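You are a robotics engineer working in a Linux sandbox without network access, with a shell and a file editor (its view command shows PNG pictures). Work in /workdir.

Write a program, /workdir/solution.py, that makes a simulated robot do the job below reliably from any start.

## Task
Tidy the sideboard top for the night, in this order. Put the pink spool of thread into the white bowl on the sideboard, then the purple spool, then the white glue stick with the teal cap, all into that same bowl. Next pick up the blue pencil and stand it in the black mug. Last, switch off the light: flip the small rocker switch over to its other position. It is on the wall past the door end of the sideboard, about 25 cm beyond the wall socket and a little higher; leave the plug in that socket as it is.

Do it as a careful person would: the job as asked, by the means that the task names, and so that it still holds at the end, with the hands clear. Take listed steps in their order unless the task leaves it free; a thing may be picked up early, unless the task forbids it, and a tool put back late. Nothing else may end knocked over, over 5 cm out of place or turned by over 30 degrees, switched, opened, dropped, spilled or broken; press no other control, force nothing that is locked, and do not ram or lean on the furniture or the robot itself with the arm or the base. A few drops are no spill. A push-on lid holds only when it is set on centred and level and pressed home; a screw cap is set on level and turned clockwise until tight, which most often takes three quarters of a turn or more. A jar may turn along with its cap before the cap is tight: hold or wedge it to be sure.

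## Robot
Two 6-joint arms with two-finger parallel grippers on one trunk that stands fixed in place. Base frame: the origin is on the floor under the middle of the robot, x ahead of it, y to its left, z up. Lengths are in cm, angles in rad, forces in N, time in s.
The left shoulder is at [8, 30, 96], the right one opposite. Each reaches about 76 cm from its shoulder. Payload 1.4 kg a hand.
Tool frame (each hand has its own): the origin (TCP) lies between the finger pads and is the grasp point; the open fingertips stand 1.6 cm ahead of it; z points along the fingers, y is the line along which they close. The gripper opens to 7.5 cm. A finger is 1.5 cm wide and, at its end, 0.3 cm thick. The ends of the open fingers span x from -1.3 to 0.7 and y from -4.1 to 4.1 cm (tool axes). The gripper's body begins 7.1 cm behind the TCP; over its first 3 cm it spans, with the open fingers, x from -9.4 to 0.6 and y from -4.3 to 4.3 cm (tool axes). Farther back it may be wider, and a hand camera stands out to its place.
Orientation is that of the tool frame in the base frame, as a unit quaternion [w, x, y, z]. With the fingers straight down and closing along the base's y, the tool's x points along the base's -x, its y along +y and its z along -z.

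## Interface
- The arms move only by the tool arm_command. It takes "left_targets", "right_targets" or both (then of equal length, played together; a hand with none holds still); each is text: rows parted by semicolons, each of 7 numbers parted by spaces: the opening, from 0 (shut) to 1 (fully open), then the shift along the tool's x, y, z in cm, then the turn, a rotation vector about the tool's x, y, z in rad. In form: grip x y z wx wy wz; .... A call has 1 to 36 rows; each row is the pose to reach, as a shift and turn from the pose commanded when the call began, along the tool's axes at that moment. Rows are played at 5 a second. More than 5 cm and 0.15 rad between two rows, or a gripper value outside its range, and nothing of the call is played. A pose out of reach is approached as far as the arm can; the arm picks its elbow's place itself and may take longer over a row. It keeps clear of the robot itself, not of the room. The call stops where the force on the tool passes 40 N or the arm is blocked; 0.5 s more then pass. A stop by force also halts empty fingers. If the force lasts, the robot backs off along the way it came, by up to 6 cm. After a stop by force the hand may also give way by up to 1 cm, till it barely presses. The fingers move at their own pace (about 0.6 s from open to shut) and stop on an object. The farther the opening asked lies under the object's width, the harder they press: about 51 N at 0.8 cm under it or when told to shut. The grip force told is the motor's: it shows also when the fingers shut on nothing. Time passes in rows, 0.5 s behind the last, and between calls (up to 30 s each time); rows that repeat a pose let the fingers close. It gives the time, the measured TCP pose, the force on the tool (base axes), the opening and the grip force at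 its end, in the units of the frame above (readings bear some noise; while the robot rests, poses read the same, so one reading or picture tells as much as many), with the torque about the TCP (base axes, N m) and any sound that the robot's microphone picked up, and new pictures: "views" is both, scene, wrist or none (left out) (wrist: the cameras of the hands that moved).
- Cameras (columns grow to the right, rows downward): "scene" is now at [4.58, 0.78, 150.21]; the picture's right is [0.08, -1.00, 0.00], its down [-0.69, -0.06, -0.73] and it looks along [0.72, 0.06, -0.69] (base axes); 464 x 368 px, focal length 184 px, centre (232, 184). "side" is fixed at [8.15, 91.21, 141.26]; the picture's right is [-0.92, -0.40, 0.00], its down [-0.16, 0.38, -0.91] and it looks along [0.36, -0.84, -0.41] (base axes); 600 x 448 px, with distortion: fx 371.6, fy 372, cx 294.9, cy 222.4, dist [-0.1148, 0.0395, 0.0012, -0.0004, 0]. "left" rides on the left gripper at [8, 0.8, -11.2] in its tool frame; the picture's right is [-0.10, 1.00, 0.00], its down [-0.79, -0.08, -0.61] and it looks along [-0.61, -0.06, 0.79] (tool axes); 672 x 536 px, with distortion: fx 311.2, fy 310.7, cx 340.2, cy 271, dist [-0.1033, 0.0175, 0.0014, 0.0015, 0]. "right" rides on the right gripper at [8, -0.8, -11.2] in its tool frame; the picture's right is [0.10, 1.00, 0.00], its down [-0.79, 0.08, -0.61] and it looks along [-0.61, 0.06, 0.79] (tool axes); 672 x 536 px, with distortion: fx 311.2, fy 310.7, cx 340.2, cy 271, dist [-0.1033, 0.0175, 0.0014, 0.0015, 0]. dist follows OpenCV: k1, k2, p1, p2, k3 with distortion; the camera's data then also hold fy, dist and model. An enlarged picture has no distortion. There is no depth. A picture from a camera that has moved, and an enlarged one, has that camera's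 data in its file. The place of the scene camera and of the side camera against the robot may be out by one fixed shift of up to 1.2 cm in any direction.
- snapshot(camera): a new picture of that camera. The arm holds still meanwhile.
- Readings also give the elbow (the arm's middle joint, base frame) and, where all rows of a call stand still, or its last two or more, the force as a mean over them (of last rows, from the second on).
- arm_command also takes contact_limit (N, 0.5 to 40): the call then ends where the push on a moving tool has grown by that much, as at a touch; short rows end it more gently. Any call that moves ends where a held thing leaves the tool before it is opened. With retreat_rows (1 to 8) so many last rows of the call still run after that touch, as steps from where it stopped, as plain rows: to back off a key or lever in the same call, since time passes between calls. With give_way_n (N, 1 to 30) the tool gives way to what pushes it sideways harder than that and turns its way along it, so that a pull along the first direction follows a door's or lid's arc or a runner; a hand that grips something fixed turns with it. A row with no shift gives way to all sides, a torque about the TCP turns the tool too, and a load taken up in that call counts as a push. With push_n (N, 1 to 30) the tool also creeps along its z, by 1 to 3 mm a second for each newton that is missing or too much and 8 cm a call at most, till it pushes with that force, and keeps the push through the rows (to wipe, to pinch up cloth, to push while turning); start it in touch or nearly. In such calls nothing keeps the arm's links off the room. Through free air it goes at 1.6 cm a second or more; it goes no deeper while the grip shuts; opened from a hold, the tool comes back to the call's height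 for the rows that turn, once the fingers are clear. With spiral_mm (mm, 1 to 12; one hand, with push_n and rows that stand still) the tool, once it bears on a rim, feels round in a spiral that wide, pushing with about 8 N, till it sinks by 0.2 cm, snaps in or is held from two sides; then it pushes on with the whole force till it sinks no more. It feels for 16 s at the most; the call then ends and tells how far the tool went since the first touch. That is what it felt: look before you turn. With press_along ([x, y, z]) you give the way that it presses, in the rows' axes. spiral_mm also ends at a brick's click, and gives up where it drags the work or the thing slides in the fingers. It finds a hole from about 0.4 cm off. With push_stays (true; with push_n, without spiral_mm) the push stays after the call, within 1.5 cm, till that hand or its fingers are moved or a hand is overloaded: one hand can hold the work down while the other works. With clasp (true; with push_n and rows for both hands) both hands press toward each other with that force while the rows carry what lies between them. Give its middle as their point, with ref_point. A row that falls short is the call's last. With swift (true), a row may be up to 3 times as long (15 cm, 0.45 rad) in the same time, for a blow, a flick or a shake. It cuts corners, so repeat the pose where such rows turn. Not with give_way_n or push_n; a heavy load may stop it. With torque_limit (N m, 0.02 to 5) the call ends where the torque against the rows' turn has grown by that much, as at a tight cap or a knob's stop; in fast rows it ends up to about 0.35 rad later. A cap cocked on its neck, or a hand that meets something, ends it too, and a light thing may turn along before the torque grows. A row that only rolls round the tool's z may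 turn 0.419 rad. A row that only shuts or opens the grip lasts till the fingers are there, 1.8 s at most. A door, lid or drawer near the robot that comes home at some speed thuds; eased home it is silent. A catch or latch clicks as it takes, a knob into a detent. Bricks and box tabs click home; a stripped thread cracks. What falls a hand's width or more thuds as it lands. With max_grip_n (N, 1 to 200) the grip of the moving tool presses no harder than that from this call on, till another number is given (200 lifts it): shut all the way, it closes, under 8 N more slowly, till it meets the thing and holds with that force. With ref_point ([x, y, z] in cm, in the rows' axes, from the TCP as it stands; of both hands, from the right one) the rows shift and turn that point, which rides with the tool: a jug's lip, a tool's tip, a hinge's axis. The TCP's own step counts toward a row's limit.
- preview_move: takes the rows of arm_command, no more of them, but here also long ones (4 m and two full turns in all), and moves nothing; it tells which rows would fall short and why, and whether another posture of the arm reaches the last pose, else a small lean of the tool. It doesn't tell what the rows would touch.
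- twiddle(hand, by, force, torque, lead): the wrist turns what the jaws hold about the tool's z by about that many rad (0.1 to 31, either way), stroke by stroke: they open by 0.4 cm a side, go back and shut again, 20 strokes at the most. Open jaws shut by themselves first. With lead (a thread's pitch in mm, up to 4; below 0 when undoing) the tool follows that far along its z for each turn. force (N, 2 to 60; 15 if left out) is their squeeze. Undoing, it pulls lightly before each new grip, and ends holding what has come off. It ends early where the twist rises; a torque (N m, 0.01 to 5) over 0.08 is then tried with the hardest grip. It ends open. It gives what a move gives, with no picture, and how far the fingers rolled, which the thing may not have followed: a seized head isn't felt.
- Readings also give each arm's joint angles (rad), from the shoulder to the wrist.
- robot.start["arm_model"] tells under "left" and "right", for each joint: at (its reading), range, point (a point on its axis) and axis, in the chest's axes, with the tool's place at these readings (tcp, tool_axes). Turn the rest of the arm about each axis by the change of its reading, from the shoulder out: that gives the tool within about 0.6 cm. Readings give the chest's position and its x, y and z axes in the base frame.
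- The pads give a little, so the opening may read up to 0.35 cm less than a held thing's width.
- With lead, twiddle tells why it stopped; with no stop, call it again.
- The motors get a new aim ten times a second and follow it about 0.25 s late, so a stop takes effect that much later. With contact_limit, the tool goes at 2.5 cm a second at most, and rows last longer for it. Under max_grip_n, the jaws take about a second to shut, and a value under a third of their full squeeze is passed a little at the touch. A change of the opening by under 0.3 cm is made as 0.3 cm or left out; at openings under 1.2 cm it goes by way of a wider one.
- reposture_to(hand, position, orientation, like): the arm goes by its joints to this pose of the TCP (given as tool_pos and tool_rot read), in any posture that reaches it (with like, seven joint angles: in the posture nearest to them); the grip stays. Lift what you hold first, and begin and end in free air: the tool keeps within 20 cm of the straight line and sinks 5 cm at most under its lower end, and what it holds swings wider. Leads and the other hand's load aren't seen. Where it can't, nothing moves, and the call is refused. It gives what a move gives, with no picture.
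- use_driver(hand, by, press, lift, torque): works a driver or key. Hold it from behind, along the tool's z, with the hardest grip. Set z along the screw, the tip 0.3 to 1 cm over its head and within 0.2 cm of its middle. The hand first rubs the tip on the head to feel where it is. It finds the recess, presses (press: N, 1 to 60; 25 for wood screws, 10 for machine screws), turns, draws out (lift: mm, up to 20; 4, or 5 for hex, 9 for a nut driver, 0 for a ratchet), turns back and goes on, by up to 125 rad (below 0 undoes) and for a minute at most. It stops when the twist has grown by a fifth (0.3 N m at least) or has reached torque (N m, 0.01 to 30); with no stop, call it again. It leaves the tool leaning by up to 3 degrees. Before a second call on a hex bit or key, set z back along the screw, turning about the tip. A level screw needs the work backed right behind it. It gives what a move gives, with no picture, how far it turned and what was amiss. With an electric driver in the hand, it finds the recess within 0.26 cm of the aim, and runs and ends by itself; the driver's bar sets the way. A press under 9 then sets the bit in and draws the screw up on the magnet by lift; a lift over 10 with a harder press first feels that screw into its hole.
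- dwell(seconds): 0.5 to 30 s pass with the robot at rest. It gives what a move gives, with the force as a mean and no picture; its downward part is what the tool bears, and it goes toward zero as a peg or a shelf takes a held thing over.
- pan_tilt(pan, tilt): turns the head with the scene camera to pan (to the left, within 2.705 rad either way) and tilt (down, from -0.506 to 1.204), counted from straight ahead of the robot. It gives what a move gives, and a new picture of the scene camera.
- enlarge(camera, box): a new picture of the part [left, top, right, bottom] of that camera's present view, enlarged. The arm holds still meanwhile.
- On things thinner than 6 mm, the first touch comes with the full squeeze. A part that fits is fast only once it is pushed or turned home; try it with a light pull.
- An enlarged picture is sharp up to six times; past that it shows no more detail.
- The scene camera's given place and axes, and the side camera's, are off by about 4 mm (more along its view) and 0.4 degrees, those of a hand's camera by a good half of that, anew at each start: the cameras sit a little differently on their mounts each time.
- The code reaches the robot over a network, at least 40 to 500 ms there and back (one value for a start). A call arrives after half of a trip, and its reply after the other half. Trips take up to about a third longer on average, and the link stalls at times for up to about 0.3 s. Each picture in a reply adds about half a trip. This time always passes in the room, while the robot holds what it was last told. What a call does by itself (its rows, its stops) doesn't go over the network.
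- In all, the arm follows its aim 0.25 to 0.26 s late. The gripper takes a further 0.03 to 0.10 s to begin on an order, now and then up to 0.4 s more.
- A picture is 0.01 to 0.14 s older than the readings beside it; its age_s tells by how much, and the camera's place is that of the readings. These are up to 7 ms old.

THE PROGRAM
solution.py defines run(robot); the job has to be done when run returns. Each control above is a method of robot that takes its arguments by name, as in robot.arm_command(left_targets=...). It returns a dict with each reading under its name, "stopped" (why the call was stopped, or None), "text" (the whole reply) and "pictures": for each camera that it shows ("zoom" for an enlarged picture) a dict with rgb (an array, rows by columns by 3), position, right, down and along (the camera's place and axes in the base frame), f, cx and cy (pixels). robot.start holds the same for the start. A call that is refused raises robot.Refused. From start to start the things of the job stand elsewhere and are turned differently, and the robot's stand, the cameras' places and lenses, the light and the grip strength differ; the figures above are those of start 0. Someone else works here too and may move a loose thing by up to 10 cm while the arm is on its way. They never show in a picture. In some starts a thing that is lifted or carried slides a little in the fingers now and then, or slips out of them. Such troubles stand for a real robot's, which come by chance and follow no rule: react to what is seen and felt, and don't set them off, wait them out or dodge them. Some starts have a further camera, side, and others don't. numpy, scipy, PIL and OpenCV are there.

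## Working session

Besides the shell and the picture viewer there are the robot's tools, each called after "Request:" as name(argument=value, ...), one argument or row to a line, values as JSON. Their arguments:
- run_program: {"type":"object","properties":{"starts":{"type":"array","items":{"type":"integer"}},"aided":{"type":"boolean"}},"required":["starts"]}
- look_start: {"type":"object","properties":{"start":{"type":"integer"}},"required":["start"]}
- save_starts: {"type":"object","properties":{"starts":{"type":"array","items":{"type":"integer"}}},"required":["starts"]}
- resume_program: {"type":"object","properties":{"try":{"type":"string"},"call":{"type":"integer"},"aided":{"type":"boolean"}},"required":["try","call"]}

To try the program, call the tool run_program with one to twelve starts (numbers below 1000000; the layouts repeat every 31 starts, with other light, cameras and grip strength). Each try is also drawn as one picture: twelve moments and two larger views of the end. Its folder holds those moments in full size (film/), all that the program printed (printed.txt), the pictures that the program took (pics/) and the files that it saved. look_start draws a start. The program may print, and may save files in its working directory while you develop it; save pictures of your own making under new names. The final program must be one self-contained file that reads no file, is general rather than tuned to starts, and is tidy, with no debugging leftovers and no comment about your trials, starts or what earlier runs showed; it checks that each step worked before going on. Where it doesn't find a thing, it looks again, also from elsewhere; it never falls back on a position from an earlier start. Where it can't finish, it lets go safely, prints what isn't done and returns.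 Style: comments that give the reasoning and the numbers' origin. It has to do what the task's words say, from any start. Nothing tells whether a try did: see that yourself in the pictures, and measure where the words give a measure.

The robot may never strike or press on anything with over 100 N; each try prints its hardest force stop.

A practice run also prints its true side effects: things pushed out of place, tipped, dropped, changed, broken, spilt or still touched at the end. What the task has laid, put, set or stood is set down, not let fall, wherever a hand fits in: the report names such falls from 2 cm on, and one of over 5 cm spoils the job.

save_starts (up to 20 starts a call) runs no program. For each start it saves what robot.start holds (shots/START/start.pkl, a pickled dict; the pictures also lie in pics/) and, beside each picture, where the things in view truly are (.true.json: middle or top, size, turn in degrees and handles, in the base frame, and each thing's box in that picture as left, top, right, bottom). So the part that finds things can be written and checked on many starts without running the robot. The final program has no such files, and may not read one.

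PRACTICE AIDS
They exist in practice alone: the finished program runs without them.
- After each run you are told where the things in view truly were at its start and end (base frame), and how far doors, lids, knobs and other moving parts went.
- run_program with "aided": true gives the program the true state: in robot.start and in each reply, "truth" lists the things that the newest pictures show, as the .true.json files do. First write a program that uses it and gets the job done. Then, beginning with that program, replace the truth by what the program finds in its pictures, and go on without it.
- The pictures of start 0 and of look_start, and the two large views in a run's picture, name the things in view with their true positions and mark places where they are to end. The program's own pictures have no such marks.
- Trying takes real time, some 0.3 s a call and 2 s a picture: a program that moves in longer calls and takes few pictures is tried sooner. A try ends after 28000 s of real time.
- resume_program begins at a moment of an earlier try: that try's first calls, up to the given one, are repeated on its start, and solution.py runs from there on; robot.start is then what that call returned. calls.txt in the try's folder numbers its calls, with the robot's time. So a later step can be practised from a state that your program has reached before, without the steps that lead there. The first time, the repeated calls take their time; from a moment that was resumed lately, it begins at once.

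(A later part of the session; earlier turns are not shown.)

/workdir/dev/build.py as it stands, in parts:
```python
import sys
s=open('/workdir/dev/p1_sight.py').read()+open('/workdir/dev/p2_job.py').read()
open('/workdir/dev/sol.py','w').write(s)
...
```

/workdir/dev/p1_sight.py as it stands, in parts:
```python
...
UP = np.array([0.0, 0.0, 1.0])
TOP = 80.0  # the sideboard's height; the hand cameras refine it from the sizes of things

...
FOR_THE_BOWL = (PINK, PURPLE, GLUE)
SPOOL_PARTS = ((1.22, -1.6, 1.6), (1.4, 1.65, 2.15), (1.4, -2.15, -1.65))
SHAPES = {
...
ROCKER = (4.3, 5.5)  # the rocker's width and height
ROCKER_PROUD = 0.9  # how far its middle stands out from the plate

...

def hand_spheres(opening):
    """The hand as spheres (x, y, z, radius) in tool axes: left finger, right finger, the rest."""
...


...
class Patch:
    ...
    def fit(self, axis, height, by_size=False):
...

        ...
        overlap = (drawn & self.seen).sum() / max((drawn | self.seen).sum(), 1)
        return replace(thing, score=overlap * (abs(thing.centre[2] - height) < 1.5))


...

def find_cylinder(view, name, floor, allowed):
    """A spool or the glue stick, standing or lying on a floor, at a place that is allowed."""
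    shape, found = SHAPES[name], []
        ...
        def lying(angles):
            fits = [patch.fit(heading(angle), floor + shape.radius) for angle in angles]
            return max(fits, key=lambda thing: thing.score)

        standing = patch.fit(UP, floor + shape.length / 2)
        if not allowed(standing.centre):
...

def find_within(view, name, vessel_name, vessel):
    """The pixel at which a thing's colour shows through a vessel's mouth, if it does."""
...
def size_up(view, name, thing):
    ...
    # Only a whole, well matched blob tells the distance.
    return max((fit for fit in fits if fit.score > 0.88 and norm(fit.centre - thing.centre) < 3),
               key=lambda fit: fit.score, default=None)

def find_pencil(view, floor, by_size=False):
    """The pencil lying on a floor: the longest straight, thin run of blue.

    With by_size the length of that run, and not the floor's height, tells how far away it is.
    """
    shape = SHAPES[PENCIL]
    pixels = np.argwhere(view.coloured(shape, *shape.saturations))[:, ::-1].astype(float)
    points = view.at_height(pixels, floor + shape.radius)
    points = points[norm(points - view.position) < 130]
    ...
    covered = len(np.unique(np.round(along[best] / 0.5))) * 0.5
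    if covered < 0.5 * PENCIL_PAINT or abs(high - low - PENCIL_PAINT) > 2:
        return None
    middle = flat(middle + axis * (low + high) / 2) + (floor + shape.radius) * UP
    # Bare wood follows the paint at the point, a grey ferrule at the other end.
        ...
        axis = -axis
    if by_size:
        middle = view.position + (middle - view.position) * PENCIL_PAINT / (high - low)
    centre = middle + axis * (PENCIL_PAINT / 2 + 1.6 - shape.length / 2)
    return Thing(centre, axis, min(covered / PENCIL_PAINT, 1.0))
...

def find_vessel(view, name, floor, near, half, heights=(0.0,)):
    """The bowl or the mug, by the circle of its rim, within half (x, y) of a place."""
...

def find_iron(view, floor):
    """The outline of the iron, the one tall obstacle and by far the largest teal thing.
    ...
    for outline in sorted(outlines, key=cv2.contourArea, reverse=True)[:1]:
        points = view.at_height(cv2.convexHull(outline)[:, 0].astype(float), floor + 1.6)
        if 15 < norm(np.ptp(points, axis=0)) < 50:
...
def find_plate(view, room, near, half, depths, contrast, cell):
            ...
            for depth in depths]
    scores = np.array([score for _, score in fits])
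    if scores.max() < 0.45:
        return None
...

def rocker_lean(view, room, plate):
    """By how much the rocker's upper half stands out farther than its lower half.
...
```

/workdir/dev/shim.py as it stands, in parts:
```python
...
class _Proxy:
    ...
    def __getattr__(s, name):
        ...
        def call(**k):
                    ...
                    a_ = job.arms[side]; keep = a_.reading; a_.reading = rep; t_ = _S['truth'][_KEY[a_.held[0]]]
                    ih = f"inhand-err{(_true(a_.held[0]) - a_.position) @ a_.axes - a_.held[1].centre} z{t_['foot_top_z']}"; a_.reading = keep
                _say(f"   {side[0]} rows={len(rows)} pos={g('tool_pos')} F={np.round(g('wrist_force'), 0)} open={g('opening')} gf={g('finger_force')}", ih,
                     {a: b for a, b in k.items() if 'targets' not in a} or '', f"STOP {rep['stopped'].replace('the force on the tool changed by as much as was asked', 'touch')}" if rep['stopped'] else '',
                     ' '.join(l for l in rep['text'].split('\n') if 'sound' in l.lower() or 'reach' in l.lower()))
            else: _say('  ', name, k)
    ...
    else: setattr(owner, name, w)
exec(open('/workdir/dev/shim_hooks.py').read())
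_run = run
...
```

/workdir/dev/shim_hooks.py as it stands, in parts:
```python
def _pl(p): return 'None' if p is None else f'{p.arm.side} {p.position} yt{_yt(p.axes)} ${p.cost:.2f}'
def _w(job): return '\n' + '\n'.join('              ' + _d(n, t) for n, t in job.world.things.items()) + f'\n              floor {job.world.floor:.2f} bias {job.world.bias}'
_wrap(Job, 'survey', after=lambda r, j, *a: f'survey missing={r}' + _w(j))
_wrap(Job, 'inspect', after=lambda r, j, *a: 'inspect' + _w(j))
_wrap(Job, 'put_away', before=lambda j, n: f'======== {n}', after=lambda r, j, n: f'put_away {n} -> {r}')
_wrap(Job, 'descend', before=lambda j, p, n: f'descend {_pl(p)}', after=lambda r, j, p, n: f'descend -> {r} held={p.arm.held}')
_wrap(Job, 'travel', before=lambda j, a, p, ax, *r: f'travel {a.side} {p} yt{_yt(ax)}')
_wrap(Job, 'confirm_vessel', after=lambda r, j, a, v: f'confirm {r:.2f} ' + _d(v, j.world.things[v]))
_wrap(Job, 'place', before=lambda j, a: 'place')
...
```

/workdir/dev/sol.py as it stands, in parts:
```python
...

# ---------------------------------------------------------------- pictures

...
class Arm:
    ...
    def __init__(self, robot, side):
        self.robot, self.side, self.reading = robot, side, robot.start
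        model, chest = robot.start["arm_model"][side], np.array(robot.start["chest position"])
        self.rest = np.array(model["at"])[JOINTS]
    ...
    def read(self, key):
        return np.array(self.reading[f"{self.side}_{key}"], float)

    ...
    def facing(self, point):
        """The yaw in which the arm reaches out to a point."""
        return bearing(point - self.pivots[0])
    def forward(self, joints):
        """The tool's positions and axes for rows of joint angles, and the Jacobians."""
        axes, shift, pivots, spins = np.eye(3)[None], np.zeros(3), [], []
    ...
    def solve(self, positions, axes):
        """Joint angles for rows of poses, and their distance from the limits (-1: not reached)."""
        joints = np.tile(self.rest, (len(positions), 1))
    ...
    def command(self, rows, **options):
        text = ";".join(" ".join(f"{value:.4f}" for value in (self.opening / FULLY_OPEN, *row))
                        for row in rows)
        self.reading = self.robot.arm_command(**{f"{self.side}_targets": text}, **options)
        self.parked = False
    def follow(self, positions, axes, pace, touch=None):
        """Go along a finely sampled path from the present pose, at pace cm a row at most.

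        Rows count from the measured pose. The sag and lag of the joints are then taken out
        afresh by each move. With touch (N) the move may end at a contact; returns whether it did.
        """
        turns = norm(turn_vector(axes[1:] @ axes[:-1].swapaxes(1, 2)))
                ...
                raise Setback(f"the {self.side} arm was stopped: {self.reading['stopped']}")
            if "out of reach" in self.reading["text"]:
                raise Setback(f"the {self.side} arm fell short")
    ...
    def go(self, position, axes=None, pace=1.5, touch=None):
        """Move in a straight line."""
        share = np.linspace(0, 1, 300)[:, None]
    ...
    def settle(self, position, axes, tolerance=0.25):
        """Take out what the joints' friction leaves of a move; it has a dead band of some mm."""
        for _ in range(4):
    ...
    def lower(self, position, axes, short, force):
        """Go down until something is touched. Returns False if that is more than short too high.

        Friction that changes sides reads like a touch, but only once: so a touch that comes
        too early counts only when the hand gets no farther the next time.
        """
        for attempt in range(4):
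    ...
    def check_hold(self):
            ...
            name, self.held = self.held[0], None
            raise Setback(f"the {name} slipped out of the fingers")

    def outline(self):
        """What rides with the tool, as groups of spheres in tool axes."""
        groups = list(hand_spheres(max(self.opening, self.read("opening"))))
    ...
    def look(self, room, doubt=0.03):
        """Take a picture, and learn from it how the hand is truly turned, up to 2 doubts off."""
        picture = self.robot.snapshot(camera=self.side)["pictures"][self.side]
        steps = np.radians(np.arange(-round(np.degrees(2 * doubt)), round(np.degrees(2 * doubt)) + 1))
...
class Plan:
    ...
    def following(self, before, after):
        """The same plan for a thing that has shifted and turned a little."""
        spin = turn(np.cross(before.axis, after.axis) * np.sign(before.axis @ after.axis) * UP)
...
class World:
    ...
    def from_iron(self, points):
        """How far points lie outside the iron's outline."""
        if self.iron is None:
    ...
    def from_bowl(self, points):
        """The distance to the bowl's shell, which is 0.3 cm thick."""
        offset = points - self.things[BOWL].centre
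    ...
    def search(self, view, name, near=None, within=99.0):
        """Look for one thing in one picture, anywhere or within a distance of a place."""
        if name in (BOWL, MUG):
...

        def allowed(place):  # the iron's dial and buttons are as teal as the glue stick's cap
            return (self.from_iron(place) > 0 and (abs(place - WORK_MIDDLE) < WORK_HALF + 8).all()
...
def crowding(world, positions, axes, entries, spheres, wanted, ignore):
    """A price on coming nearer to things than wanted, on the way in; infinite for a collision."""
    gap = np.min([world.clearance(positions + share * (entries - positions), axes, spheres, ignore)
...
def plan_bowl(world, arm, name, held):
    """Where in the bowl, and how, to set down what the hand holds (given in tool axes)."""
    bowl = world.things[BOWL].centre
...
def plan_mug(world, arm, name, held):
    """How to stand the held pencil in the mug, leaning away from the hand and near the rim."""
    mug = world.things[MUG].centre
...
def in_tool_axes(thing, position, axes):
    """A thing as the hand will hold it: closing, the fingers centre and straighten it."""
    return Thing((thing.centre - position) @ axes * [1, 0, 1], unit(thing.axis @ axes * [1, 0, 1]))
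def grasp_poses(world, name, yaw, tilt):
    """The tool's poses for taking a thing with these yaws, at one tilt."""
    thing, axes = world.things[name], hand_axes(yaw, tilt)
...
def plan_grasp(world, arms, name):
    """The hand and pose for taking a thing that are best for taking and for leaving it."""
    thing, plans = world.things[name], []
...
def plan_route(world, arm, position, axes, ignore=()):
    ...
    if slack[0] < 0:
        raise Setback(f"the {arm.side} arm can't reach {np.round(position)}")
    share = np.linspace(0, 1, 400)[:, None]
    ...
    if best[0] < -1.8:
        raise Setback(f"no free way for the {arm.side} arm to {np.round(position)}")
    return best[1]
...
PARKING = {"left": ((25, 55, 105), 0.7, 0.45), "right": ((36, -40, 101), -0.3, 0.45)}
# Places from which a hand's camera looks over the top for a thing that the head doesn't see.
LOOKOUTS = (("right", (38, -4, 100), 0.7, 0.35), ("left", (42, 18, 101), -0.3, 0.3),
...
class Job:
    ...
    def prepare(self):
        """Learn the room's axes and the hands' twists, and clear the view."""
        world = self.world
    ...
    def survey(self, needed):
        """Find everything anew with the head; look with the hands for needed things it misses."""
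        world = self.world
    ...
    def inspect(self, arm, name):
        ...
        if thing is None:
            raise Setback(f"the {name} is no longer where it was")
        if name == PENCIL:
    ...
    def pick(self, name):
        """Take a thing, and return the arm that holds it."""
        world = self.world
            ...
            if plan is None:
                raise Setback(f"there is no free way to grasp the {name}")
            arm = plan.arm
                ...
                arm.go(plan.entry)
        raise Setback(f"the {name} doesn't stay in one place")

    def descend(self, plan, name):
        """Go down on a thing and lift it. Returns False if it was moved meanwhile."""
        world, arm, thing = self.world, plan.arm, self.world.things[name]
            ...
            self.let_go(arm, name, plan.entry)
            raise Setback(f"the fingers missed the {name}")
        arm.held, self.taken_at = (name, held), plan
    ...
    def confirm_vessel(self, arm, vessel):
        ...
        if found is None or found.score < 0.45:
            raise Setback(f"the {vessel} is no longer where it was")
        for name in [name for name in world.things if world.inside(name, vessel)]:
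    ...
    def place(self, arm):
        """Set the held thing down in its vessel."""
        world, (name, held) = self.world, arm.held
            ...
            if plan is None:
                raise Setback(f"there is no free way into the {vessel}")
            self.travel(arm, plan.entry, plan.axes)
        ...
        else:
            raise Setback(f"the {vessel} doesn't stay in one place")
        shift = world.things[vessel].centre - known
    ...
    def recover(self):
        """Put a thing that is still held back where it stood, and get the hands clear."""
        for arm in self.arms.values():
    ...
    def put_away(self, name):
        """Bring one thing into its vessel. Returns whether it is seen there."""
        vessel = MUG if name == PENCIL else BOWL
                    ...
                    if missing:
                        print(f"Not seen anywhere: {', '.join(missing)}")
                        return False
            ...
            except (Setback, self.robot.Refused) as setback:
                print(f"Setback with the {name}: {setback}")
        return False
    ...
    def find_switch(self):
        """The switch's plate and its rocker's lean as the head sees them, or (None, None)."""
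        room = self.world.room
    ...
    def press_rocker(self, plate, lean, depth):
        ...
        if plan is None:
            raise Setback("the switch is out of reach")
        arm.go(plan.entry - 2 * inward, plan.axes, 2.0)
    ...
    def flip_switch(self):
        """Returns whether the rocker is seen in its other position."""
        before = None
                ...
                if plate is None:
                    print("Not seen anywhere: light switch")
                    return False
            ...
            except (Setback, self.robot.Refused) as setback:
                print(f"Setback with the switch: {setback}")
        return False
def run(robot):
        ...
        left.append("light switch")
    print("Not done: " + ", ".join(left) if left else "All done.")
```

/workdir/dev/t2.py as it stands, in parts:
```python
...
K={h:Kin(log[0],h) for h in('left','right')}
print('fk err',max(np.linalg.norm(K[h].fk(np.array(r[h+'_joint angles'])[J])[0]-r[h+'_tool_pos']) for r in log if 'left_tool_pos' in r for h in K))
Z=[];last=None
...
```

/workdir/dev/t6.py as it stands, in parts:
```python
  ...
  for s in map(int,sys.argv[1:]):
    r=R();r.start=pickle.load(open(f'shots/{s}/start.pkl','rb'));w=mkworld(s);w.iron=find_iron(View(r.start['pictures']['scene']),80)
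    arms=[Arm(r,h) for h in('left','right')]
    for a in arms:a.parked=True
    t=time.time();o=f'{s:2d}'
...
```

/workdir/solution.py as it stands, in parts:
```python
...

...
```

```bash
cd /workdir; cat > dev/lg.py <<'EOF'
import pickle,sys,numpy as np,cv2
sys.path.insert(0,'/workdir/dev')
np.set_printoptions(precision=2,suppress=True,linewidth=200)
def load(run):
    L=pickle.load(open(f'/workdir/runs/{run}/log.pkl','rb'))
    return L
def pic(rep,cam=None):
    p=dict(rep['pictures'][cam] if cam else list(rep['pictures'].values())[0]);p['rgb']=cv2.imdecode(p['rgb'],1);return p
KEY={'glue stick':'glue stick','pencil':'pencil','mug':'mug','finished blue flower bowl':'bowl','light switch rocker':'switch'}
def truths(L):
    """per log entry: name -> truth dict"""
    cur={};out=[]
    for n,k,r in L:
        T=r.get('truth') or []
        T=T['things'] if isinstance(T,dict) else T
        cur=dict(cur);sp=[t for t in T if t['name']=='thread spool']
        for t in T:
            if t['name'] in KEY:
                t=dict(t)
                if t['name']=='mug': c=np.array(t['centre']);t['centre']=c-(np.array(t['handles'][0])-c)*[.35,.35,0]
                cur[KEY[t['name']]]=t
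        if len(sp)==2: cur['pink spool'],cur['purple spool']=sp
        elif len(sp)==1 and 'pink spool' in cur:
            cur[min(('pink spool','purple spool'),key=lambda k:np.linalg.norm(np.array(cur[k]['centre'])-sp[0]['centre']))]=sp[0]
        out.append(cur)
    return out
class Rb:
    def __init__(s,start): s.start=start
EOF
cat > dev/t7.py <<'EOF'
from lg import *
from sol import *
out=[]
for run in sys.argv[1:]:
    L=load(run);TT=truths(L);rb=Rb(L[0][2]);arms={s:Arm(rb,s) for s in('left','right')};first={'left':1,'right':1}
    for i,(n,k,r) in enumerate(L):
        if 'left_tool_pos' in r:
            for a in arms.values(): a.reading=r
        if n!='snapshot': continue
        a=arms[k['camera']];rep=dict(r);rep['pictures']={a.side:pic(r)}
        rb.snapshot=lambda camera:rep
        v=a.look(np.eye(3),0.1 if first[a.side] else 0.03);first[a.side]=0
        errs={}
        if L[i+1][0]=='enlarge' and L[i+1][1]['camera']==a.side:
            z=a.own_view(pic(L[i+1][2]))
            for nm in FOR_THE_BOWL:
                t=TT[i][nm]
                if t['tilt']: continue
                c=np.array(t['centre'])+.05*UP
                f=[p.fit(UP,c[2]+d,True) for p in patches(z,nm) for d in (-1.4,1.4)];f=[x for x in f if x.score>.9 and norm(x.centre-c)<5]
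                if f: errs[nm]=c-max(f,key=lambda x:x.score).centre
        c=np.array(TT[i]['bowl']['centre'])+.05*UP
        if norm(c-v.position)<26 and a.read('finger_force')>20:
            f=[find_vessel(v,BOWL,80+h,c,(6,6)) for h in np.arange(-2.5,2.6,.2)];f=[x for x in f if x]
            if f:
                s=np.array([x.score for x in f])
                if s.max()>.75: errs['bowl']=c-np.average([x.centre for x in f],0,np.maximum(s-.95*s.max(),0))
        out.append(dict(run=run,i=i,side=a.side,q=a.joints,twist=a.twist.copy(),axes=a.axes,pos=a.position,errs=errs,F=a.read('wrist_force')))
        if errs: print(run[-1],i,a.side[0],'tw',np.degrees(turn_vector(a.twist)).round(1),' '.join(f'{k[:4]} base{e.round(1)} tool{(e@a.axes).round(1)}' for k,e in errs.items()),flush=True)
pickle.dump(out,open('/workdir/dev/looks.pkl','wb'))
EOF
python3 dev/t7.py 006_start0 007_start{1,2,3,4,5,6} | sed 's/  */ /g;s/\[ /[/g' | awk '{k=$1 $3; c[k]++; if (c[k]<=6) print}'
```

```text
0 14 l tw [-2.4 0.2 -1.2] pink base[0.2 0.4 -0.5] tool[0.1 0.4 0.6]
0 17 l tw [-2.3 -0.1 -1.2] pink base[0.2 0.4 -0.4] tool[0. 0.4 0.5]
0 31 l tw [-1.6 0.7 -1.1] bowl base[-0.1 0.3 -0.1] tool[0.1 0.3 0. ]
0 44 l tw [-2.4 1.3 -1.7] purp base[0.3 0.5 -0.2] tool[0.1 0.6 0.2]
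0 57 l tw [-1.6 1.4 -1.4] bowl base[-0.1 0.2 0.2] tool[0.1 0.2 -0.2]
0 70 l tw [-1.6 1.8 -1.4] glue base[0. 1.2 -0.1] tool[0.6 0.8 -0.6]
1 22 r tw [0.1 1.3 -4.7] pink base[0.4 -0.6 -0.7] tool[0.3 -0.7 0.6] purp base[0.1 -1.5 0.5] tool[0.5 -1.3 -0.8]
1 25 r tw [1. 0.8 -5.5] pink base[0.1 -0.8 -0.6] tool[0.1 -0.7 0.7]
1 32 r tw [-0.2 1.7 -4.8] pink base[0.4 -0.2 -0.8] tool[0.4 -0.4 0.7]
1 35 r tw [0.9 0.8 -5.5] pink base[0.1 -0.8 -0.6] tool[0.1 -0.8 0.7]
1 50 l tw [-1.2 -0.1 -3.1] pink base[0.1 0. -0.3] tool[0.1 0.1 0.3]
1 58 l tw [-1.1 0.2 -2.9] pink base[0.1 -0.2 -0.4] tool[0.1 -0.2 0.4]
1 61 l tw [-1. 0. -2.9] pink base[-0.1 -0.1 -0.2] tool[0.1 -0.1 0.1]
1 68 l tw [-1.1 0.2 -2.8] pink base[0.1 -0.3 -0.4] tool[0.1 -0.2 0.4]
1 71 l tw [-0.7 -1. -3.2] pink base[0.4 -0. -0.5] tool[-0.2 -0.2 0.6]
1 81 l tw [-0.7 -0.4 -3.1] bowl base[0.3 -0.2 0. ] tool[-0.3 -0.1 0.2]
1 93 r tw [-0.5 1.4 -4. ] purp base[0.5 -0.4 -0.5] tool[0.5 -0.6 0.2]
1 115 r tw [0.2 1.3 -4.5] glue base[0.3 -0.8 -0. ] tool[0.4 -0.8 -0.1]
2 14 r tw [0.6 -4.3 2. ] pink base[-0.1 0.4 0.5] tool[-0.3 0.4 -0.4]
2 28 r tw [1.7 -4.5 1.3] bowl base[-0.7 0.5 1.3] tool[-0.8 0.8 -1. ]
2 44 l tw [-1.4 2.1 2.4] purp base[0.4 0.6 -0.4] tool[0.4 0.7 0.3]
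2 55 l tw [-1.3 2. 2.7] bowl base[-0. 0.2 0.2] tool[0.1 0.2 -0.2]
2 66 r tw [-0.7 -4.7 2.8] glue base[-0.2 0.7 0.3] tool[-0.1 0.7 -0.2]
2 80 r tw [-1.3 -4.1 3.6] bowl base[-1. 0.7 1.2] tool[-0.6 0.9 -1.3]
3 14 l tw [-0.4 0.8 -0.9] pink base[0.1 0.2 -0.7] tool[0.4 0.2 0.5]
3 24 l tw [0.3 0.5 -0.5] bowl base[-0.2 0.1 -0.2] tool[0.3 0. -0. ]
3 36 l tw [-0.4 -0.3 -0.8] purp base[0.1 0.3 -0.4] tool[0. 0.2 0.5]
3 52 l tw [-0.2 0.5 -0.9] bowl base[-0.3 0.1 -0. ] tool[0.4 -0. -0.1]
3 64 r tw [0.4 3.5 4.2] glue base[-0.8 -1.1 -0.1] tool[1.2 -0.6 -0.3]
3 89 r tw [0.6 3.5 4.3] glue base[-0.5 -0.9 -0.5] tool[1. -0.6 0.1]
3 110 r tw [0.8 3.5 4.3] glue base[-0.8 -1.1 -0.1] tool[1.2 -0.6 -0.3]
3 134 r tw [0.8 3.4 4.4] glue base[-0.5 -0.9 -0.4] tool[1. -0.5 0.1]
3 160 r tw [0.7 3.5 4.3] glue base[-0.5 -0.9 -0.5] tool[1. -0.5 0.2]
4 14 r tw [-2. 3.8 -0.2] pink base[0.2 -1.4 -1.3] tool[1.1 -1.3 0.9]
4 28 r tw [-0.3 4.2 -3.1] bowl base[0.4 -1.7 -1.6] tool[1.2 -1.7 1.3]
4 34 r tw [0.8 4.3 -2.3] bowl base[0.4 -1.5 -1.6] tool[0.8 -1.5 1.5]
4 63 l tw [-0.3 -3.4 0.3] purp base[-0.6 -0.8 0.8] tool[-0.6 -0.9 -0.6]
4 77 l tw [1. -3.2 -0.5] bowl base[-1.7 -0.3 1.6] tool[-0.2 -0.5 -2.3]
4 89 r tw [-1.5 3.7 0.6] glue base[-0.1 -1.6 -0.1] tool[0.8 -1.4 -0.1]
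5 14 r tw [2.3 -2.3 2.6] pink base[-0.2 0.3 0.1] tool[-0. 0.4 -0.1]
5 37 r tw [2.9 -1.7 2.6] pink base[-0.1 0.3 -0.3] tool[-0.1 0.3 0.3]
5 45 r tw [0.2 -2.7 2.6] pink base[0.2 0.4 -0.1] tool[-0. 0.4 0.2]
5 69 r tw [2.2 -1.9 2.4] purp base[-0.2 0.1 0.5] tool[-0.2 0.1 -0.4]
5 78 r tw [2.7 -1.7 2.5] bowl base[-0.4 0.5 0. ] tool[-0.1 0.6 -0. ]
5 90 r tw [2.4 -2.3 2.5] glue base[-0.2 0.3 0.3] tool[-0.1 0.3 -0.2]
6 14 l tw [0.4 -0.3 -5.4] pink base[0. -0.1 -0.5] tool[0.1 -0.1 0.5]
6 37 l tw [-0.3 -0.4 -5.4] purp base[-0.3 0.2 -0.1] tool[0.3 -0.2 -0. ]
6 52 l tw [-0.1 -0.6 -5.1] bowl base[-0.4 0.2 0.2] tool[0.3 -0.2 -0.4]
6 64 l tw [0.6 -0.6 -5.6] glue base[-0.2 0.1 0.2] tool[0.1 0. -0.2]
6 74 l tw [0.1 -0.4 -4.9] bowl base[-0.4 -0. 0.4] tool[-0.2 -0.3 -0.4]
```

```bash
cd /workdir; cat > dev/t8.py <<'EOF'
from lg import *
from sol import *
D=pickle.load(open('/workdir/dev/looks.pkl','rb'))
for key in sorted({(d['run'],d['side']) for d in D}):
    E=[d for d in D if (d['run'],d['side'])==key]
    a=Arm(Rb(load(key[0])[0][2]),key[1])
    A=[];b=[];kind=[]
    for d in E:
        J=a.forward(d['q'][None])[2][0].T  # 6 x joints
        Rr=d['axes']@d['twist'].T
        w=turn_vector(d['axes']@Rr.T)
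        A.append(J[3:]/20/np.radians(.4));b.append(w/np.radians(.4));kind+= [0]*3
        for k,e in list(d['errs'].items())[:1]:
            A.append(J[:3]/.3);b.append(e/.3);kind+=[1]*3
    A=np.vstack(A);b=np.concatenate(b);kind=np.array(kind)
    if kind.sum()<3: continue
    P=np.diag(1/np.radians([2,2,2,4,4,4]))
    def fit(m): return np.linalg.lstsq(np.vstack([A[m],P]),np.r_[b[m],np.zeros(6)],rcond=None)[0]
    x=fit(kind>=0);r=A@x-b;x0=fit(kind==0);r0=A@x0-b
    rms=lambda v:np.sqrt((v**2).mean())
    print(key[0][-1],key[1][0],len(E),'dq',np.degrees(x).round(1),f'res rot {rms(r[kind==0])*.4:.2f} pos {rms(r[kind==1])*.3:.2f} (raw {rms(b[kind==1])*.3:.2f}) | rot only',np.degrees(x0).round(1),f'{rms(r0[kind==0])*.4:.2f} pos {rms(r0[kind==1])*.3:.2f}')
print(a.pivots,a.spins,a.rest_tcp,a.limits)
EOF
python3 dev/t8.py
```

```text
0 l 20 dq [ 0.1  0.5 -0.4  1.   2.1  1.8] res rot 0.63 pos 0.24 (raw 0.39) | rot only [0.4 0.2 0.2 0.7 2.2 2. ] 0.62 pos 0.30
1 l 23 dq [ 0.1  0.5  0.  -0.5  1.1  3.4] res rot 0.25 pos 0.11 (raw 0.24) | rot only [ 0.  -0.  -0.  -0.   1.1  3.3] 0.25 pos 0.23
1 r 14 dq [-0.3  1.2 -1.3  1.5 -0.3 -5.1] res rot 0.33 pos 0.17 (raw 0.54) | rot only [ 0.   0.2  0.2  1.  -0.2 -4.8] 0.32 pos 0.36
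2 l 9 dq [ 0.2  0.9 -1.6  2.2  1.3 -2.5] res rot 0.41 pos 0.24 (raw 0.35) | rot only [ 0.3  0.3  0.3  1.1  1.3 -2.4] 0.41 pos 0.41
2 r 9 dq [ 0.3 -4.4  6.8 -7.  -0.4  2.7] res rot 0.60 pos 0.52 (raw 0.73) | rot only [-0.8 -0.8 -0.8 -3.2 -0.7  1.9] 0.53 pos 1.32
3 l 10 dq [-0.1 -0.1  0.7 -0.4  0.1  1. ] res rot 0.29 pos 0.17 (raw 0.29) | rot only [0.2 0.1 0.1 0.2 0.2 1.2] 0.28 pos 0.28
3 r 17 dq [-0.4  1.3 -2.4  4.6  0.3  3.8] res rot 0.45 pos 0.26 (raw 0.72) | rot only [0.7 0.6 0.6 2.4 0.9 4.7] 0.37 pos 0.88
4 l 7 dq [ 0.7 -4.   4.8 -4.4  0.3  0.4] res rot 0.28 pos 0.48 (raw 1.08) | rot only [-0.1 -0.6 -0.6 -2.4  0.1 -0.3] 0.18 pos 1.30
4 r 10 dq [-1.9  1.8 -2.1  4.  -3.  -1.5] res rot 0.44 pos 0.27 (raw 1.19) | rot only [-1.   0.6  0.6  2.6 -2.6 -0.9] 0.40 pos 0.70
5 r 17 dq [ 1.1 -1.5  2.1 -2.7  2.7  3.7] res rot 0.27 pos 0.19 (raw 0.29) | rot only [ 0.8 -0.3 -0.3 -1.4  2.6  3.4] 0.26 pos 0.51
6 l 13 dq [-0.6 -0.5  0.7 -0.7 -0.6  4.8] res rot 0.23 pos 0.21 (raw 0.26) | rot only [-0.7 -0.1 -0.1 -0.3 -0.7  4.7] 0.23 pos 0.25
[[  5.99 -30.01  91.91]
 [  7.99 -30.01  96.  ]
 [ 19.9  -30.03 119.56]
 [ 44.1  -30.06 112.45]
 [ 48.04 -30.07 105.05]
 [ 44.09 -30.08 101.52]] [[ 0.    0.    1.  ]
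 [ 0.    1.    0.  ]
 [ 0.    1.    0.  ]
 [ 0.    1.    0.  ]
 [-1.    0.    0.  ]
 [-0.   -0.01 -1.  ]] [ 39.68 -30.19  88.43] [[-2.58 -1.54  0.03 -1.54  0.03 -2.06]
 [ 3.02  2.06  3.05  1.54  3.11  2.06]]
```

```bash
cd /workdir; cat > dev/t9.py <<'EOF'
from lg import *
from sol import *
for run in ['006_start0']+[f'007_start{i}' for i in range(1,7)]:
    L=load(run);TT=truths(L)
    for i,(n,k,r) in enumerate(L):
        if k.get('contact_limit')==18:
            print(run,i,r['right_tool_pos'],TT[i]['switch']['centre'],TT[i]['switch']['now'],r['right_wrist_force'],np.round(r['right_joint angles'],2))
            if run[-1] in '0': print(r['text']);print([x for x in r if 'left' not in x and 'right' not in x])
a=Arm(Rb(L[0][2]),'right')
for tilt in (90,100,110,120,130):
  for yaw in (0,-8):
    R=hand_axes(np.radians(yaw),np.radians(tilt));xs=np.arange(74,88,.2)
    P=np.array([[x,-40,121] for x in xs])-R[:,2]*1.6
    q,s=a.solve(P,np.tile(R,(len(xs),1,1)));ok=s>0.0
    print(tilt,yaw,xs[ok].max(),q[ok][-1],xs[s>0.05].max())
EOF
python3 dev/t9.py; P=runs/007_start2/pics; ls $P | grep png | tail -32 | tr '\n' ' '; grep -h 'switch:' runs/007_start*/trace.txt | grep -v lean | awk '{print}' | cut -c1-110 | sed 's/  */ /g' | awk 'NR%1==0' | grep -B0 's0.9\|s0.8[89]' | head -20
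```

```text
006_start0 170 [72.62, -29.58, 121.45] [73.4, -30.0, 119.3] -7.0 [1.6, 0.0, 2.7] [-0.    0.67  0.    0.84  0.01  1.57  0.12]
t: 326.1
left_tool_pos: [24.67, 54.78, 105.31]
left_tool_rot: [0.192, -0.317, 0.926, 0.076]
left_wrist_force: [0.0, 0.5, 0.4]
left_torque: [-0.01, -0.05, -0.01]
left_opening: 3.04
left_finger_force: 0.0
left_joint angles: [-0.939, -0.035, 0.0, 1.576, 1.194, 1.478, -0.262]
left_elbow: [6.6, 30.9, 122.4]
right_tool_pos: [72.62, -29.58, 121.45]
right_tool_rot: [0.727, 0.041, 0.684, 0.045]
right_wrist_force: [1.6, 0.0, 2.7]
right_torque: [-0.01, 0.07, -0.06]
right_opening: 0.0
right_finger_force: 39.3
right_joint angles: [-0.002, 0.667, 0.0, 0.836, 0.009, 1.567, 0.12]
right_elbow: [24.31, -29.99, 116.7]
right joints allow a turn about the tool's z of: [1.92, -2.094]
chest position: [-0.01, -0.02, 96.0]
chest axes: [[1.0, 0.0, 0.0002], [0.0, 1.0, 0.0], [-0.0002, 0.0, 1.0]]
head pan, tilt: [-0.398, 0.45]
heard: click
stopped in row 11 (right hand): the force on the tool changed by as much as was asked; the commanded pose now lies on the row's line, as far along as the tool got
['stopped', 'text', 't', 'chest position', 'chest axes', 'head pan, tilt', 'heard', 'truth', 'pictures']
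007_start1 213 [66.51, -29.62, 121.31] [68.4, -30.0, 119.3] -7.0 [2.3, -0.5, 3.1] [ 0.    0.39  0.    1.21 -0.01  1.58  0.07]
007_start2 143 [78.71, -40.0, 118.68] [78.4, -40.0, 119.3] 7.0 [5.9, -1.0, 2.7] [-0.15  1.03  0.    0.54 -0.32  1.5   0.01]
007_start3 212 [70.65, -35.41, 123.1] [73.4, -35.0, 119.3] -7.0 [6.1, -1.2, 4.7] [-0.1   0.61  0.    0.84  0.09  1.46 -0.08]
007_start4 144 [70.84, -34.71, 122.49] [73.4, -35.0, 119.3] -7.0 [4.8, -0.7, 4.9] [-0.09  0.62  0.    0.82  0.12  1.52  0.  ]
007_start5 151 [67.62, -39.56, 120.53] [68.4, -40.0, 119.3] -7.0 [-7.7, 0.9, -1.8] [-0.22  0.49  0.    1.05  0.07  1.32 -0.06]
007_start6 118 [77.14, -35.08, 120.53] [78.4, -35.0, 119.3] -7.0 [-7.5, 0.6, -2.5] [-0.1   0.88  0.    0.74 -0.36  1.46  0.04]
90 0 75.20000000000002 [-0.19  0.97  0.24  0.36  1.38  0.  ] 75.20000000000002
90 -8 75.40000000000002 [-0.14  0.97  0.24  0.36  1.57 -0.  ] 75.40000000000002
100 0 78.40000000000006 [-0.18  1.07  0.24  0.08  1.39  0.03] 78.40000000000006
100 -8 78.60000000000007 [-0.14  1.07  0.24  0.09  1.57 -0.  ] 78.60000000000007
110 0 80.20000000000009 [-0.18  1.17  0.24 -0.19  1.4   0.06] 80.20000000000009
110 -8 80.40000000000009 [-0.13  1.17  0.24 -0.19  1.58 -0.  ] 80.40000000000009
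120 0 80.6000000000001 [-0.17  1.26  0.24 -0.46  1.42  0.09] 80.6000000000001
120 -8 80.8000000000001 [-0.13  1.25  0.26 -0.46  1.58 -0.  ] 80.8000000000001
130 0 79.80000000000008 [-0.17  1.34  0.25 -0.72  1.44  0.11] 79.80000000000008
130 -8 80.00000000000009 [-0.13  1.32  0.27 -0.72  1.58 -0.  ] 80.00000000000009
122_scene.png 123_zoom.png 124_zoom.png 126_right.png 130_left.png 135_left.png 145_left.png 146_scene.png 147_zoom.png 155_scene.png 156_zoom.png 157_zoom.png 158_scene.png 159_zoom.png 160_zoom.png 162_right.png 163_zoom.png 172_scene.png 173_zoom.png 174_zoom.png 175_scene.png 176_zoom.png 177_zoom.png 178_scene.png 179_zoom.png 180_zoom.png 181_scene.png 182_zoom.png 183_zoom.png 184_scene.png 185_zoom.png 186_zoom.png [ 9 t= 11.9] switch: [ 69.81 -29.82 119.46] ax[ 1. -0.01 0. ] s0.88 err[1.41 0.18 0.16] (0.2s)
--
[205 t= 339.7] switch: [ 69.2 -31.2 119.44] ax[ 1. -0.01 0. ] s0.88 err[ 0.8 -1.2 0.14] (0.2s)
[208 t= 343.2] switch: [ 69.39 -29.69 119.85] ax[ 1. -0.01 0. ] s0.94 err[0.99 0.31 0.55] (0.4s)
--
[138 t= 225.2] switch: [ 80.63 -39.83 117.05] ax[1. 0. 0.] s0.90 err[ 2.23 0.17 -2.25] (0.3s)
--
[205 t= 343.9] switch: [ 73.48 -35.14 119.94] ax[1. 0. 0.] s0.88 err[ 0.08 -0.14 0.64] (0.2s)
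[208 t= 347.4] switch: [ 74.07 -35.3 121.34] ax[1. 0. 0.] s0.91 err[ 0.67 -0.3 2.04] (0.4s)
--
[ 9 t= 12.5] switch: [ 74.64 -35.37 120.13] ax[ 1. -0. 0.] s0.89 err[ 1.24 -0.37 0.83] (0.2s)
--
[140 t= 218.5] switch: [ 74.12 -34.67 120.99] ax[ 1. -0. 0.] s0.89 err[0.72 0.33 1.69] (0.4s)
--
[114 t= 193.2] switch: [ 79.98 -34.97 118.98] ax[ 1. -0. 0.] s0.91 err[ 1.58 0.03 -0.32] (0.4s)
```

```bash
cd /workdir; cp -r dev dev_v1; python3 - <<'EOF'
p=open('dev/p1_sight.py').read()
p=p.replace("SPOOL_PARTS = ((1.22, -1.6, 1.6), (1.4, 1.65, 2.15), (1.4, -2.15, -1.65))","SPOOL_PARTS = ((1.24, -1.65, 1.65), (1.4, 1.7, 2.15), (1.4, -2.15, -1.7))")
p=p.replace("TOP = 80.0  # the sideboard's height; the hand cameras refine it from the sizes of things","TOP = 80.0  # the sideboard's height")
p=p.replace("abs(thing.centre[2] - height) < 1.5))","abs(thing.centre[2] - height) < 2.5))")
old=p[p.index('def find_vessel('):p.index('def find_iron(')]
new='''def best_match(fits, share):
    """Edges are some cells wide, so neighbouring planes match nearly alike: take their middle."""
    places, scores = map(np.array, zip(*fits))
    best = scores.argmax()
    weights = np.maximum(scores - share * scores[best], 0) + 1e-9 * (scores == scores[best])
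    # Only the unbroken run of good matches round the best one belongs to the same outline.
    runs = np.cumsum(weights == 0)
    return np.average(places, 0, weights * (runs == runs[best])), scores[best]


def find_vessel(view, name, near, half, heights=(0.0,)):
    """The bowl or the mug, by the circle of its rim, within half (x, y) of a place.

    With several heights, the rim's known size tells how far above or below the top it seems.
    """
    shape = SHAPES[name]
    angles = np.linspace(0, 2 * np.pi, 180, endpoint=False)
    circle = np.column_stack([shape.radius * heading(angles)[:, :2], angles])
    contrast = 0.006 if name == BOWL else 0.05  # white on white; black on white
    rim, score = best_match([match_outline(view, flat(near) + (TOP + shape.length + extra) * UP,
                                           *np.eye(3)[:2], half, circle, contrast, 0.15)
                             for extra in heights], 0.94)
    # The mug's wall is black on the camera's side, and the bowl's isn't.
    facing = bearing(view.position - rim) + np.linspace(-0.8, 0.8, 9)
    wall = rim + shape.radius * heading(facing) - 3 * UP
    dark = np.median(view.sample(np.ascontiguousarray(view.hsv[..., 2]), wall, 0.35)) <= 0.35
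    if score < 0.3 or (name == MUG and not dark):
        return None
    return Thing(rim - shape.length / 2 * UP, UP, score)


'''
p=p.replace(old,new)
old=p[p.index("    scores = np.array([score for _, score in fits])\n    if scores.max() < 0.45:"):p.index('def rocker_lean(')]
new='''    middle, score = best_match(fits, 0.93)
    return Thing(middle, room[:, 0], score) if score > 0.45 else None


'''
p=p.replace(old,new)
p=p.replace("def find_iron(view, floor):","def find_iron(view):").replace("astype(float), floor + 1.6)","astype(float), TOP + 1.6)")
p=p.replace('''def find_cylinder(view, name, floor, allowed):
    """A spool or the glue stick, standing or lying on a floor, at a place that is allowed."""''','''def find_cylinder(view, name, allowed):
    """A spool or the glue stick, standing or lying on the top, at a place that is allowed."""''')
p=p.replace("floor + shape.radius) for angle","TOP + shape.radius) for angle").replace("patch.fit(UP, floor + shape.length / 2)","patch.fit(UP, TOP + shape.length / 2)")
p=p.replace("norm(fit.centre - thing.centre) < 3)","norm(fit.centre - thing.centre) < 4)")
p=p.replace('''def find_pencil(view, floor, by_size=False):
    """The pencil lying on a floor: the longest straight, thin run of blue.

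    With by_size the length of that run, and not the floor's height, tells how far away it is.
    """''','''def find_pencil(view):
    """The pencil lying on the top: the longest straight, thin run of blue."""''')
p=p.replace("view.at_height(pixels, floor + shape.radius)","view.at_height(pixels, TOP + shape.radius)").replace("+ (floor + shape.radius) * UP","+ (TOP + shape.radius) * UP")
p=p.replace('''    if by_size:
        middle = view.position + (middle - view.position) * PENCIL_PAINT / (high - low)
''','')
p=p.replace("abs(high - low - PENCIL_PAINT) > 2:","abs(high - low - PENCIL_PAINT) > 2.5:")
p=p.replace('''def find_within(''','''def still_shows(view, name, thing):
    """Whether a thing's colour shows where it is thought to be, though partly hidden."""
    shape = SHAPES[name]
    span = np.array([-1, 1]) * (PENCIL_PAINT / 2 - 1.5) if name == PENCIL else shape.parts[0][1:]
    points = thing.centre + np.outer(np.linspace(*span, 30), thing.axis)
    reach = int(1.4 * view.lens[0, 0] / norm(thing.centre - view.position))  # 0.7 cm each way
    colour = cv2.dilate(view.coloured(shape, min(shape.saturations)).astype(np.uint8),
                        np.ones((reach, reach)))
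    shows, in_view = view.sample(colour, points, 0) > 0, view.sample(view.blind, points, 1) == 0
    # Nothing hides a lying pencil but the fingers, whereas a spool may be behind another.
    return shows.sum() > max(6, (0.85 if name == PENCIL else 0.4) * in_view.sum())


def find_within(''')
p=p.replace("ROCKER_PROUD = 0.9","ROCKER_PROUD = 0.9")
open('dev/p1_sight.py','w').write(p)
EOF
cat > dev/p2_job.py <<'EOF'


# ---------------------------------------------------------------- the arms

FULLY_OPEN = 7.5
JOINTS = [0, 1, 3, 4, 5, 6]  # the readings list a seventh, fixed joint


class Arm:
    """One arm with its hand and camera. Its poses are the readings, set right by what it saw."""

    def __init__(self, robot, side):
        self.robot, self.side, self.reading = robot, side, robot.start
        model, chest = robot.start["arm_model"][side], np.array(robot.start["chest position"])
        self.rest = np.array(model["at"])[JOINTS]
        self.limits = np.array(model["range"])[JOINTS].T
        self.pivots = np.array(model["point"])[JOINTS] + chest
        self.spins = unit(np.array(model["axis"])[JOINTS])
        self.rest_tcp = np.array(model["tcp"]) + chest
        self.rest_axes = Rotation.from_matrix(np.array(model["tool_axes"]).T).as_matrix()
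        self.twist = np.eye(3)  # from the tool's axes as read to its true axes
        self.offset = np.zeros(3)  # from the TCP as read to its place as the head would see it
        self.located = False  # whether that offset has been measured
        self.opening = FULLY_OPEN  # as last asked
        self.held = None  # (name, Thing in tool axes)
        self.parked = False

    def read(self, key):
        return np.array(self.reading[f"{self.side}_{key}"], float)

    @property
    def position(self):
        return self.read("tool_pos") + self.offset

    @property
    def axes(self):
        w, x, y, z = self.read("tool_rot")
        return Rotation.from_quat([x, y, z, w]).as_matrix() @ self.twist

    @property
    def joints(self):
        return self.read("joint angles")[JOINTS]

    def facing(self, point):
        """The yaw in which the arm reaches out to a point."""
        return bearing(point - self.pivots[0])

    def forward(self, joints):
        """The tool's positions and axes for rows of joint angles, and the Jacobians."""
        axes, shift, pivots, spins = np.eye(3)[None], np.zeros(3), [], []
        for angles, pivot, spin in zip((joints - self.rest).T, self.pivots, self.spins):
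            moved = axes @ pivot + shift
            axes = axes @ turn(np.outer(angles, spin))
            shift = moved - axes @ pivot
            pivots.append(moved + np.zeros_like(shift))
            spins.append(axes @ spin)
        positions, spins = axes @ self.rest_tcp + shift, np.array(spins)
        slopes = np.concatenate([np.cross(spins, positions - np.array(pivots)), 20 * spins], -1)
        return positions + self.offset, axes @ self.rest_axes @ self.twist, slopes.swapaxes(0, 1)

    def solve(self, positions, axes):
        """Joint angles for rows of poses, and their distance from the limits (-1: not reached)."""
        joints = np.tile(self.rest, (len(positions), 1))
        joints[:, 0] += self.spins[0, 2] * (self.facing(positions) - self.facing(self.rest_tcp))
        for _ in range(25):
            reached, turned, slopes = self.forward(joints)
            # A turn weighs like a shift at 20 cm, about the hand's length.
            miss = np.hstack([positions - reached, 20 * turn_vector(axes @ turned.swapaxes(1, 2))])
            step = np.linalg.solve(slopes @ slopes.swapaxes(1, 2) + np.eye(6),
                                   slopes @ miss[..., None])[..., 0]
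            joints = np.clip(joints + step / np.maximum(2 * abs(step).max(1, keepdims=True), 1),
                             *self.limits)
        slack = np.minimum(joints - self.limits[0], self.limits[1] - joints)
        # The arm is stretched at an elbow angle of 0.24, and weak and hard to steer near that.
        slack[:, 2] = np.minimum(slack[:, 2], 0.4 * (joints[:, 2] - 0.1))
        return joints, np.where(norm(miss) < 0.1, slack.min(1), -1.0)

    def command(self, rows, **options):
        text = ";".join(" ".join(f"{value:.4f}" for value in (self.opening / FULLY_OPEN, *row))
                        for row in rows)
        self.reading = self.robot.arm_command(**{f"{self.side}_targets": text}, **options)
        self.parked = False

    def follow(self, positions, axes, pace, touch=None):
        """Go along a finely sampled path from the present pose, at pace cm a row at most.

        The path is laid from the measured pose, so each move takes out the sag and lag that the
        one before has left. With touch (N) it may end at a contact; returns whether it did.
        """
        turns = norm(turn_vector(axes[1:] @ axes[:-1].swapaxes(1, 2)))
        steps = np.maximum(norm(np.diff(positions, axis=0)) / pace, turns / min(0.04 * pace, 0.11))
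        progress = np.concatenate([[0], np.cumsum(steps)])
        # The first and last rows are short, so that a held thing isn't jerked.
        ramp = np.arange(1, int(progress[-1]) + 4)
        strides = np.minimum(np.minimum(ramp, ramp[::-1]) / 3, 1)
        marks = np.searchsorted(progress, np.cumsum(strides) / strides.sum() * progress[-1])
        marks = np.append(np.minimum(marks[:-1], len(positions) - 1), len(positions) - 1)
        origin, frame = self.position, self.axes @ self.twist.T
        options = {"contact_limit": touch} if touch else {}
        for chunk in np.array_split(marks, -(-len(marks) // 26)):  # under half a turn a call
            wanted = axes[chunk] @ self.twist.T
            self.command(np.hstack([(positions[chunk] - origin) @ frame,
                                    turn_vector(frame.T @ wanted)]), **options)
            origin, frame = positions[chunk[-1]], wanted[-1]
            self.check_hold()
            short = "out of reach" in self.reading["text"]
            if touch and (self.reading["stopped"] or short):
                return True
            if self.reading["stopped"] or short:
                raise Setback(f"the {self.side} arm stopped: {self.reading['stopped'] or 'too far'}")
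        return False

    def go(self, position, axes=None, pace=1.5, touch=None):
        """Move in a straight line."""
        share = np.linspace(0, 1, 300)[:, None]
        swing = np.zeros(3) if axes is None else turn_vector(axes @ self.axes.T)
        return self.follow(self.position + share * (position - self.position),
                           turn(share * swing) @ self.axes, pace, touch)

    def settle(self, position, axes, tolerance):
        """Take out what the joints' friction leaves of a move; it has a dead band of some mm."""
        for _ in range(3):
            miss = position - self.position
            if norm(miss * [1, 1, 0.6]) < tolerance:
                break
            self.go(position, axes)

    def lower(self, position, axes, short, force):
        """Go down until something is touched. Returns False if that is more than short too high.

        The joints' friction reads like a touch of up to 15 N, so one that comes too early is
        tried again with more force.
        """
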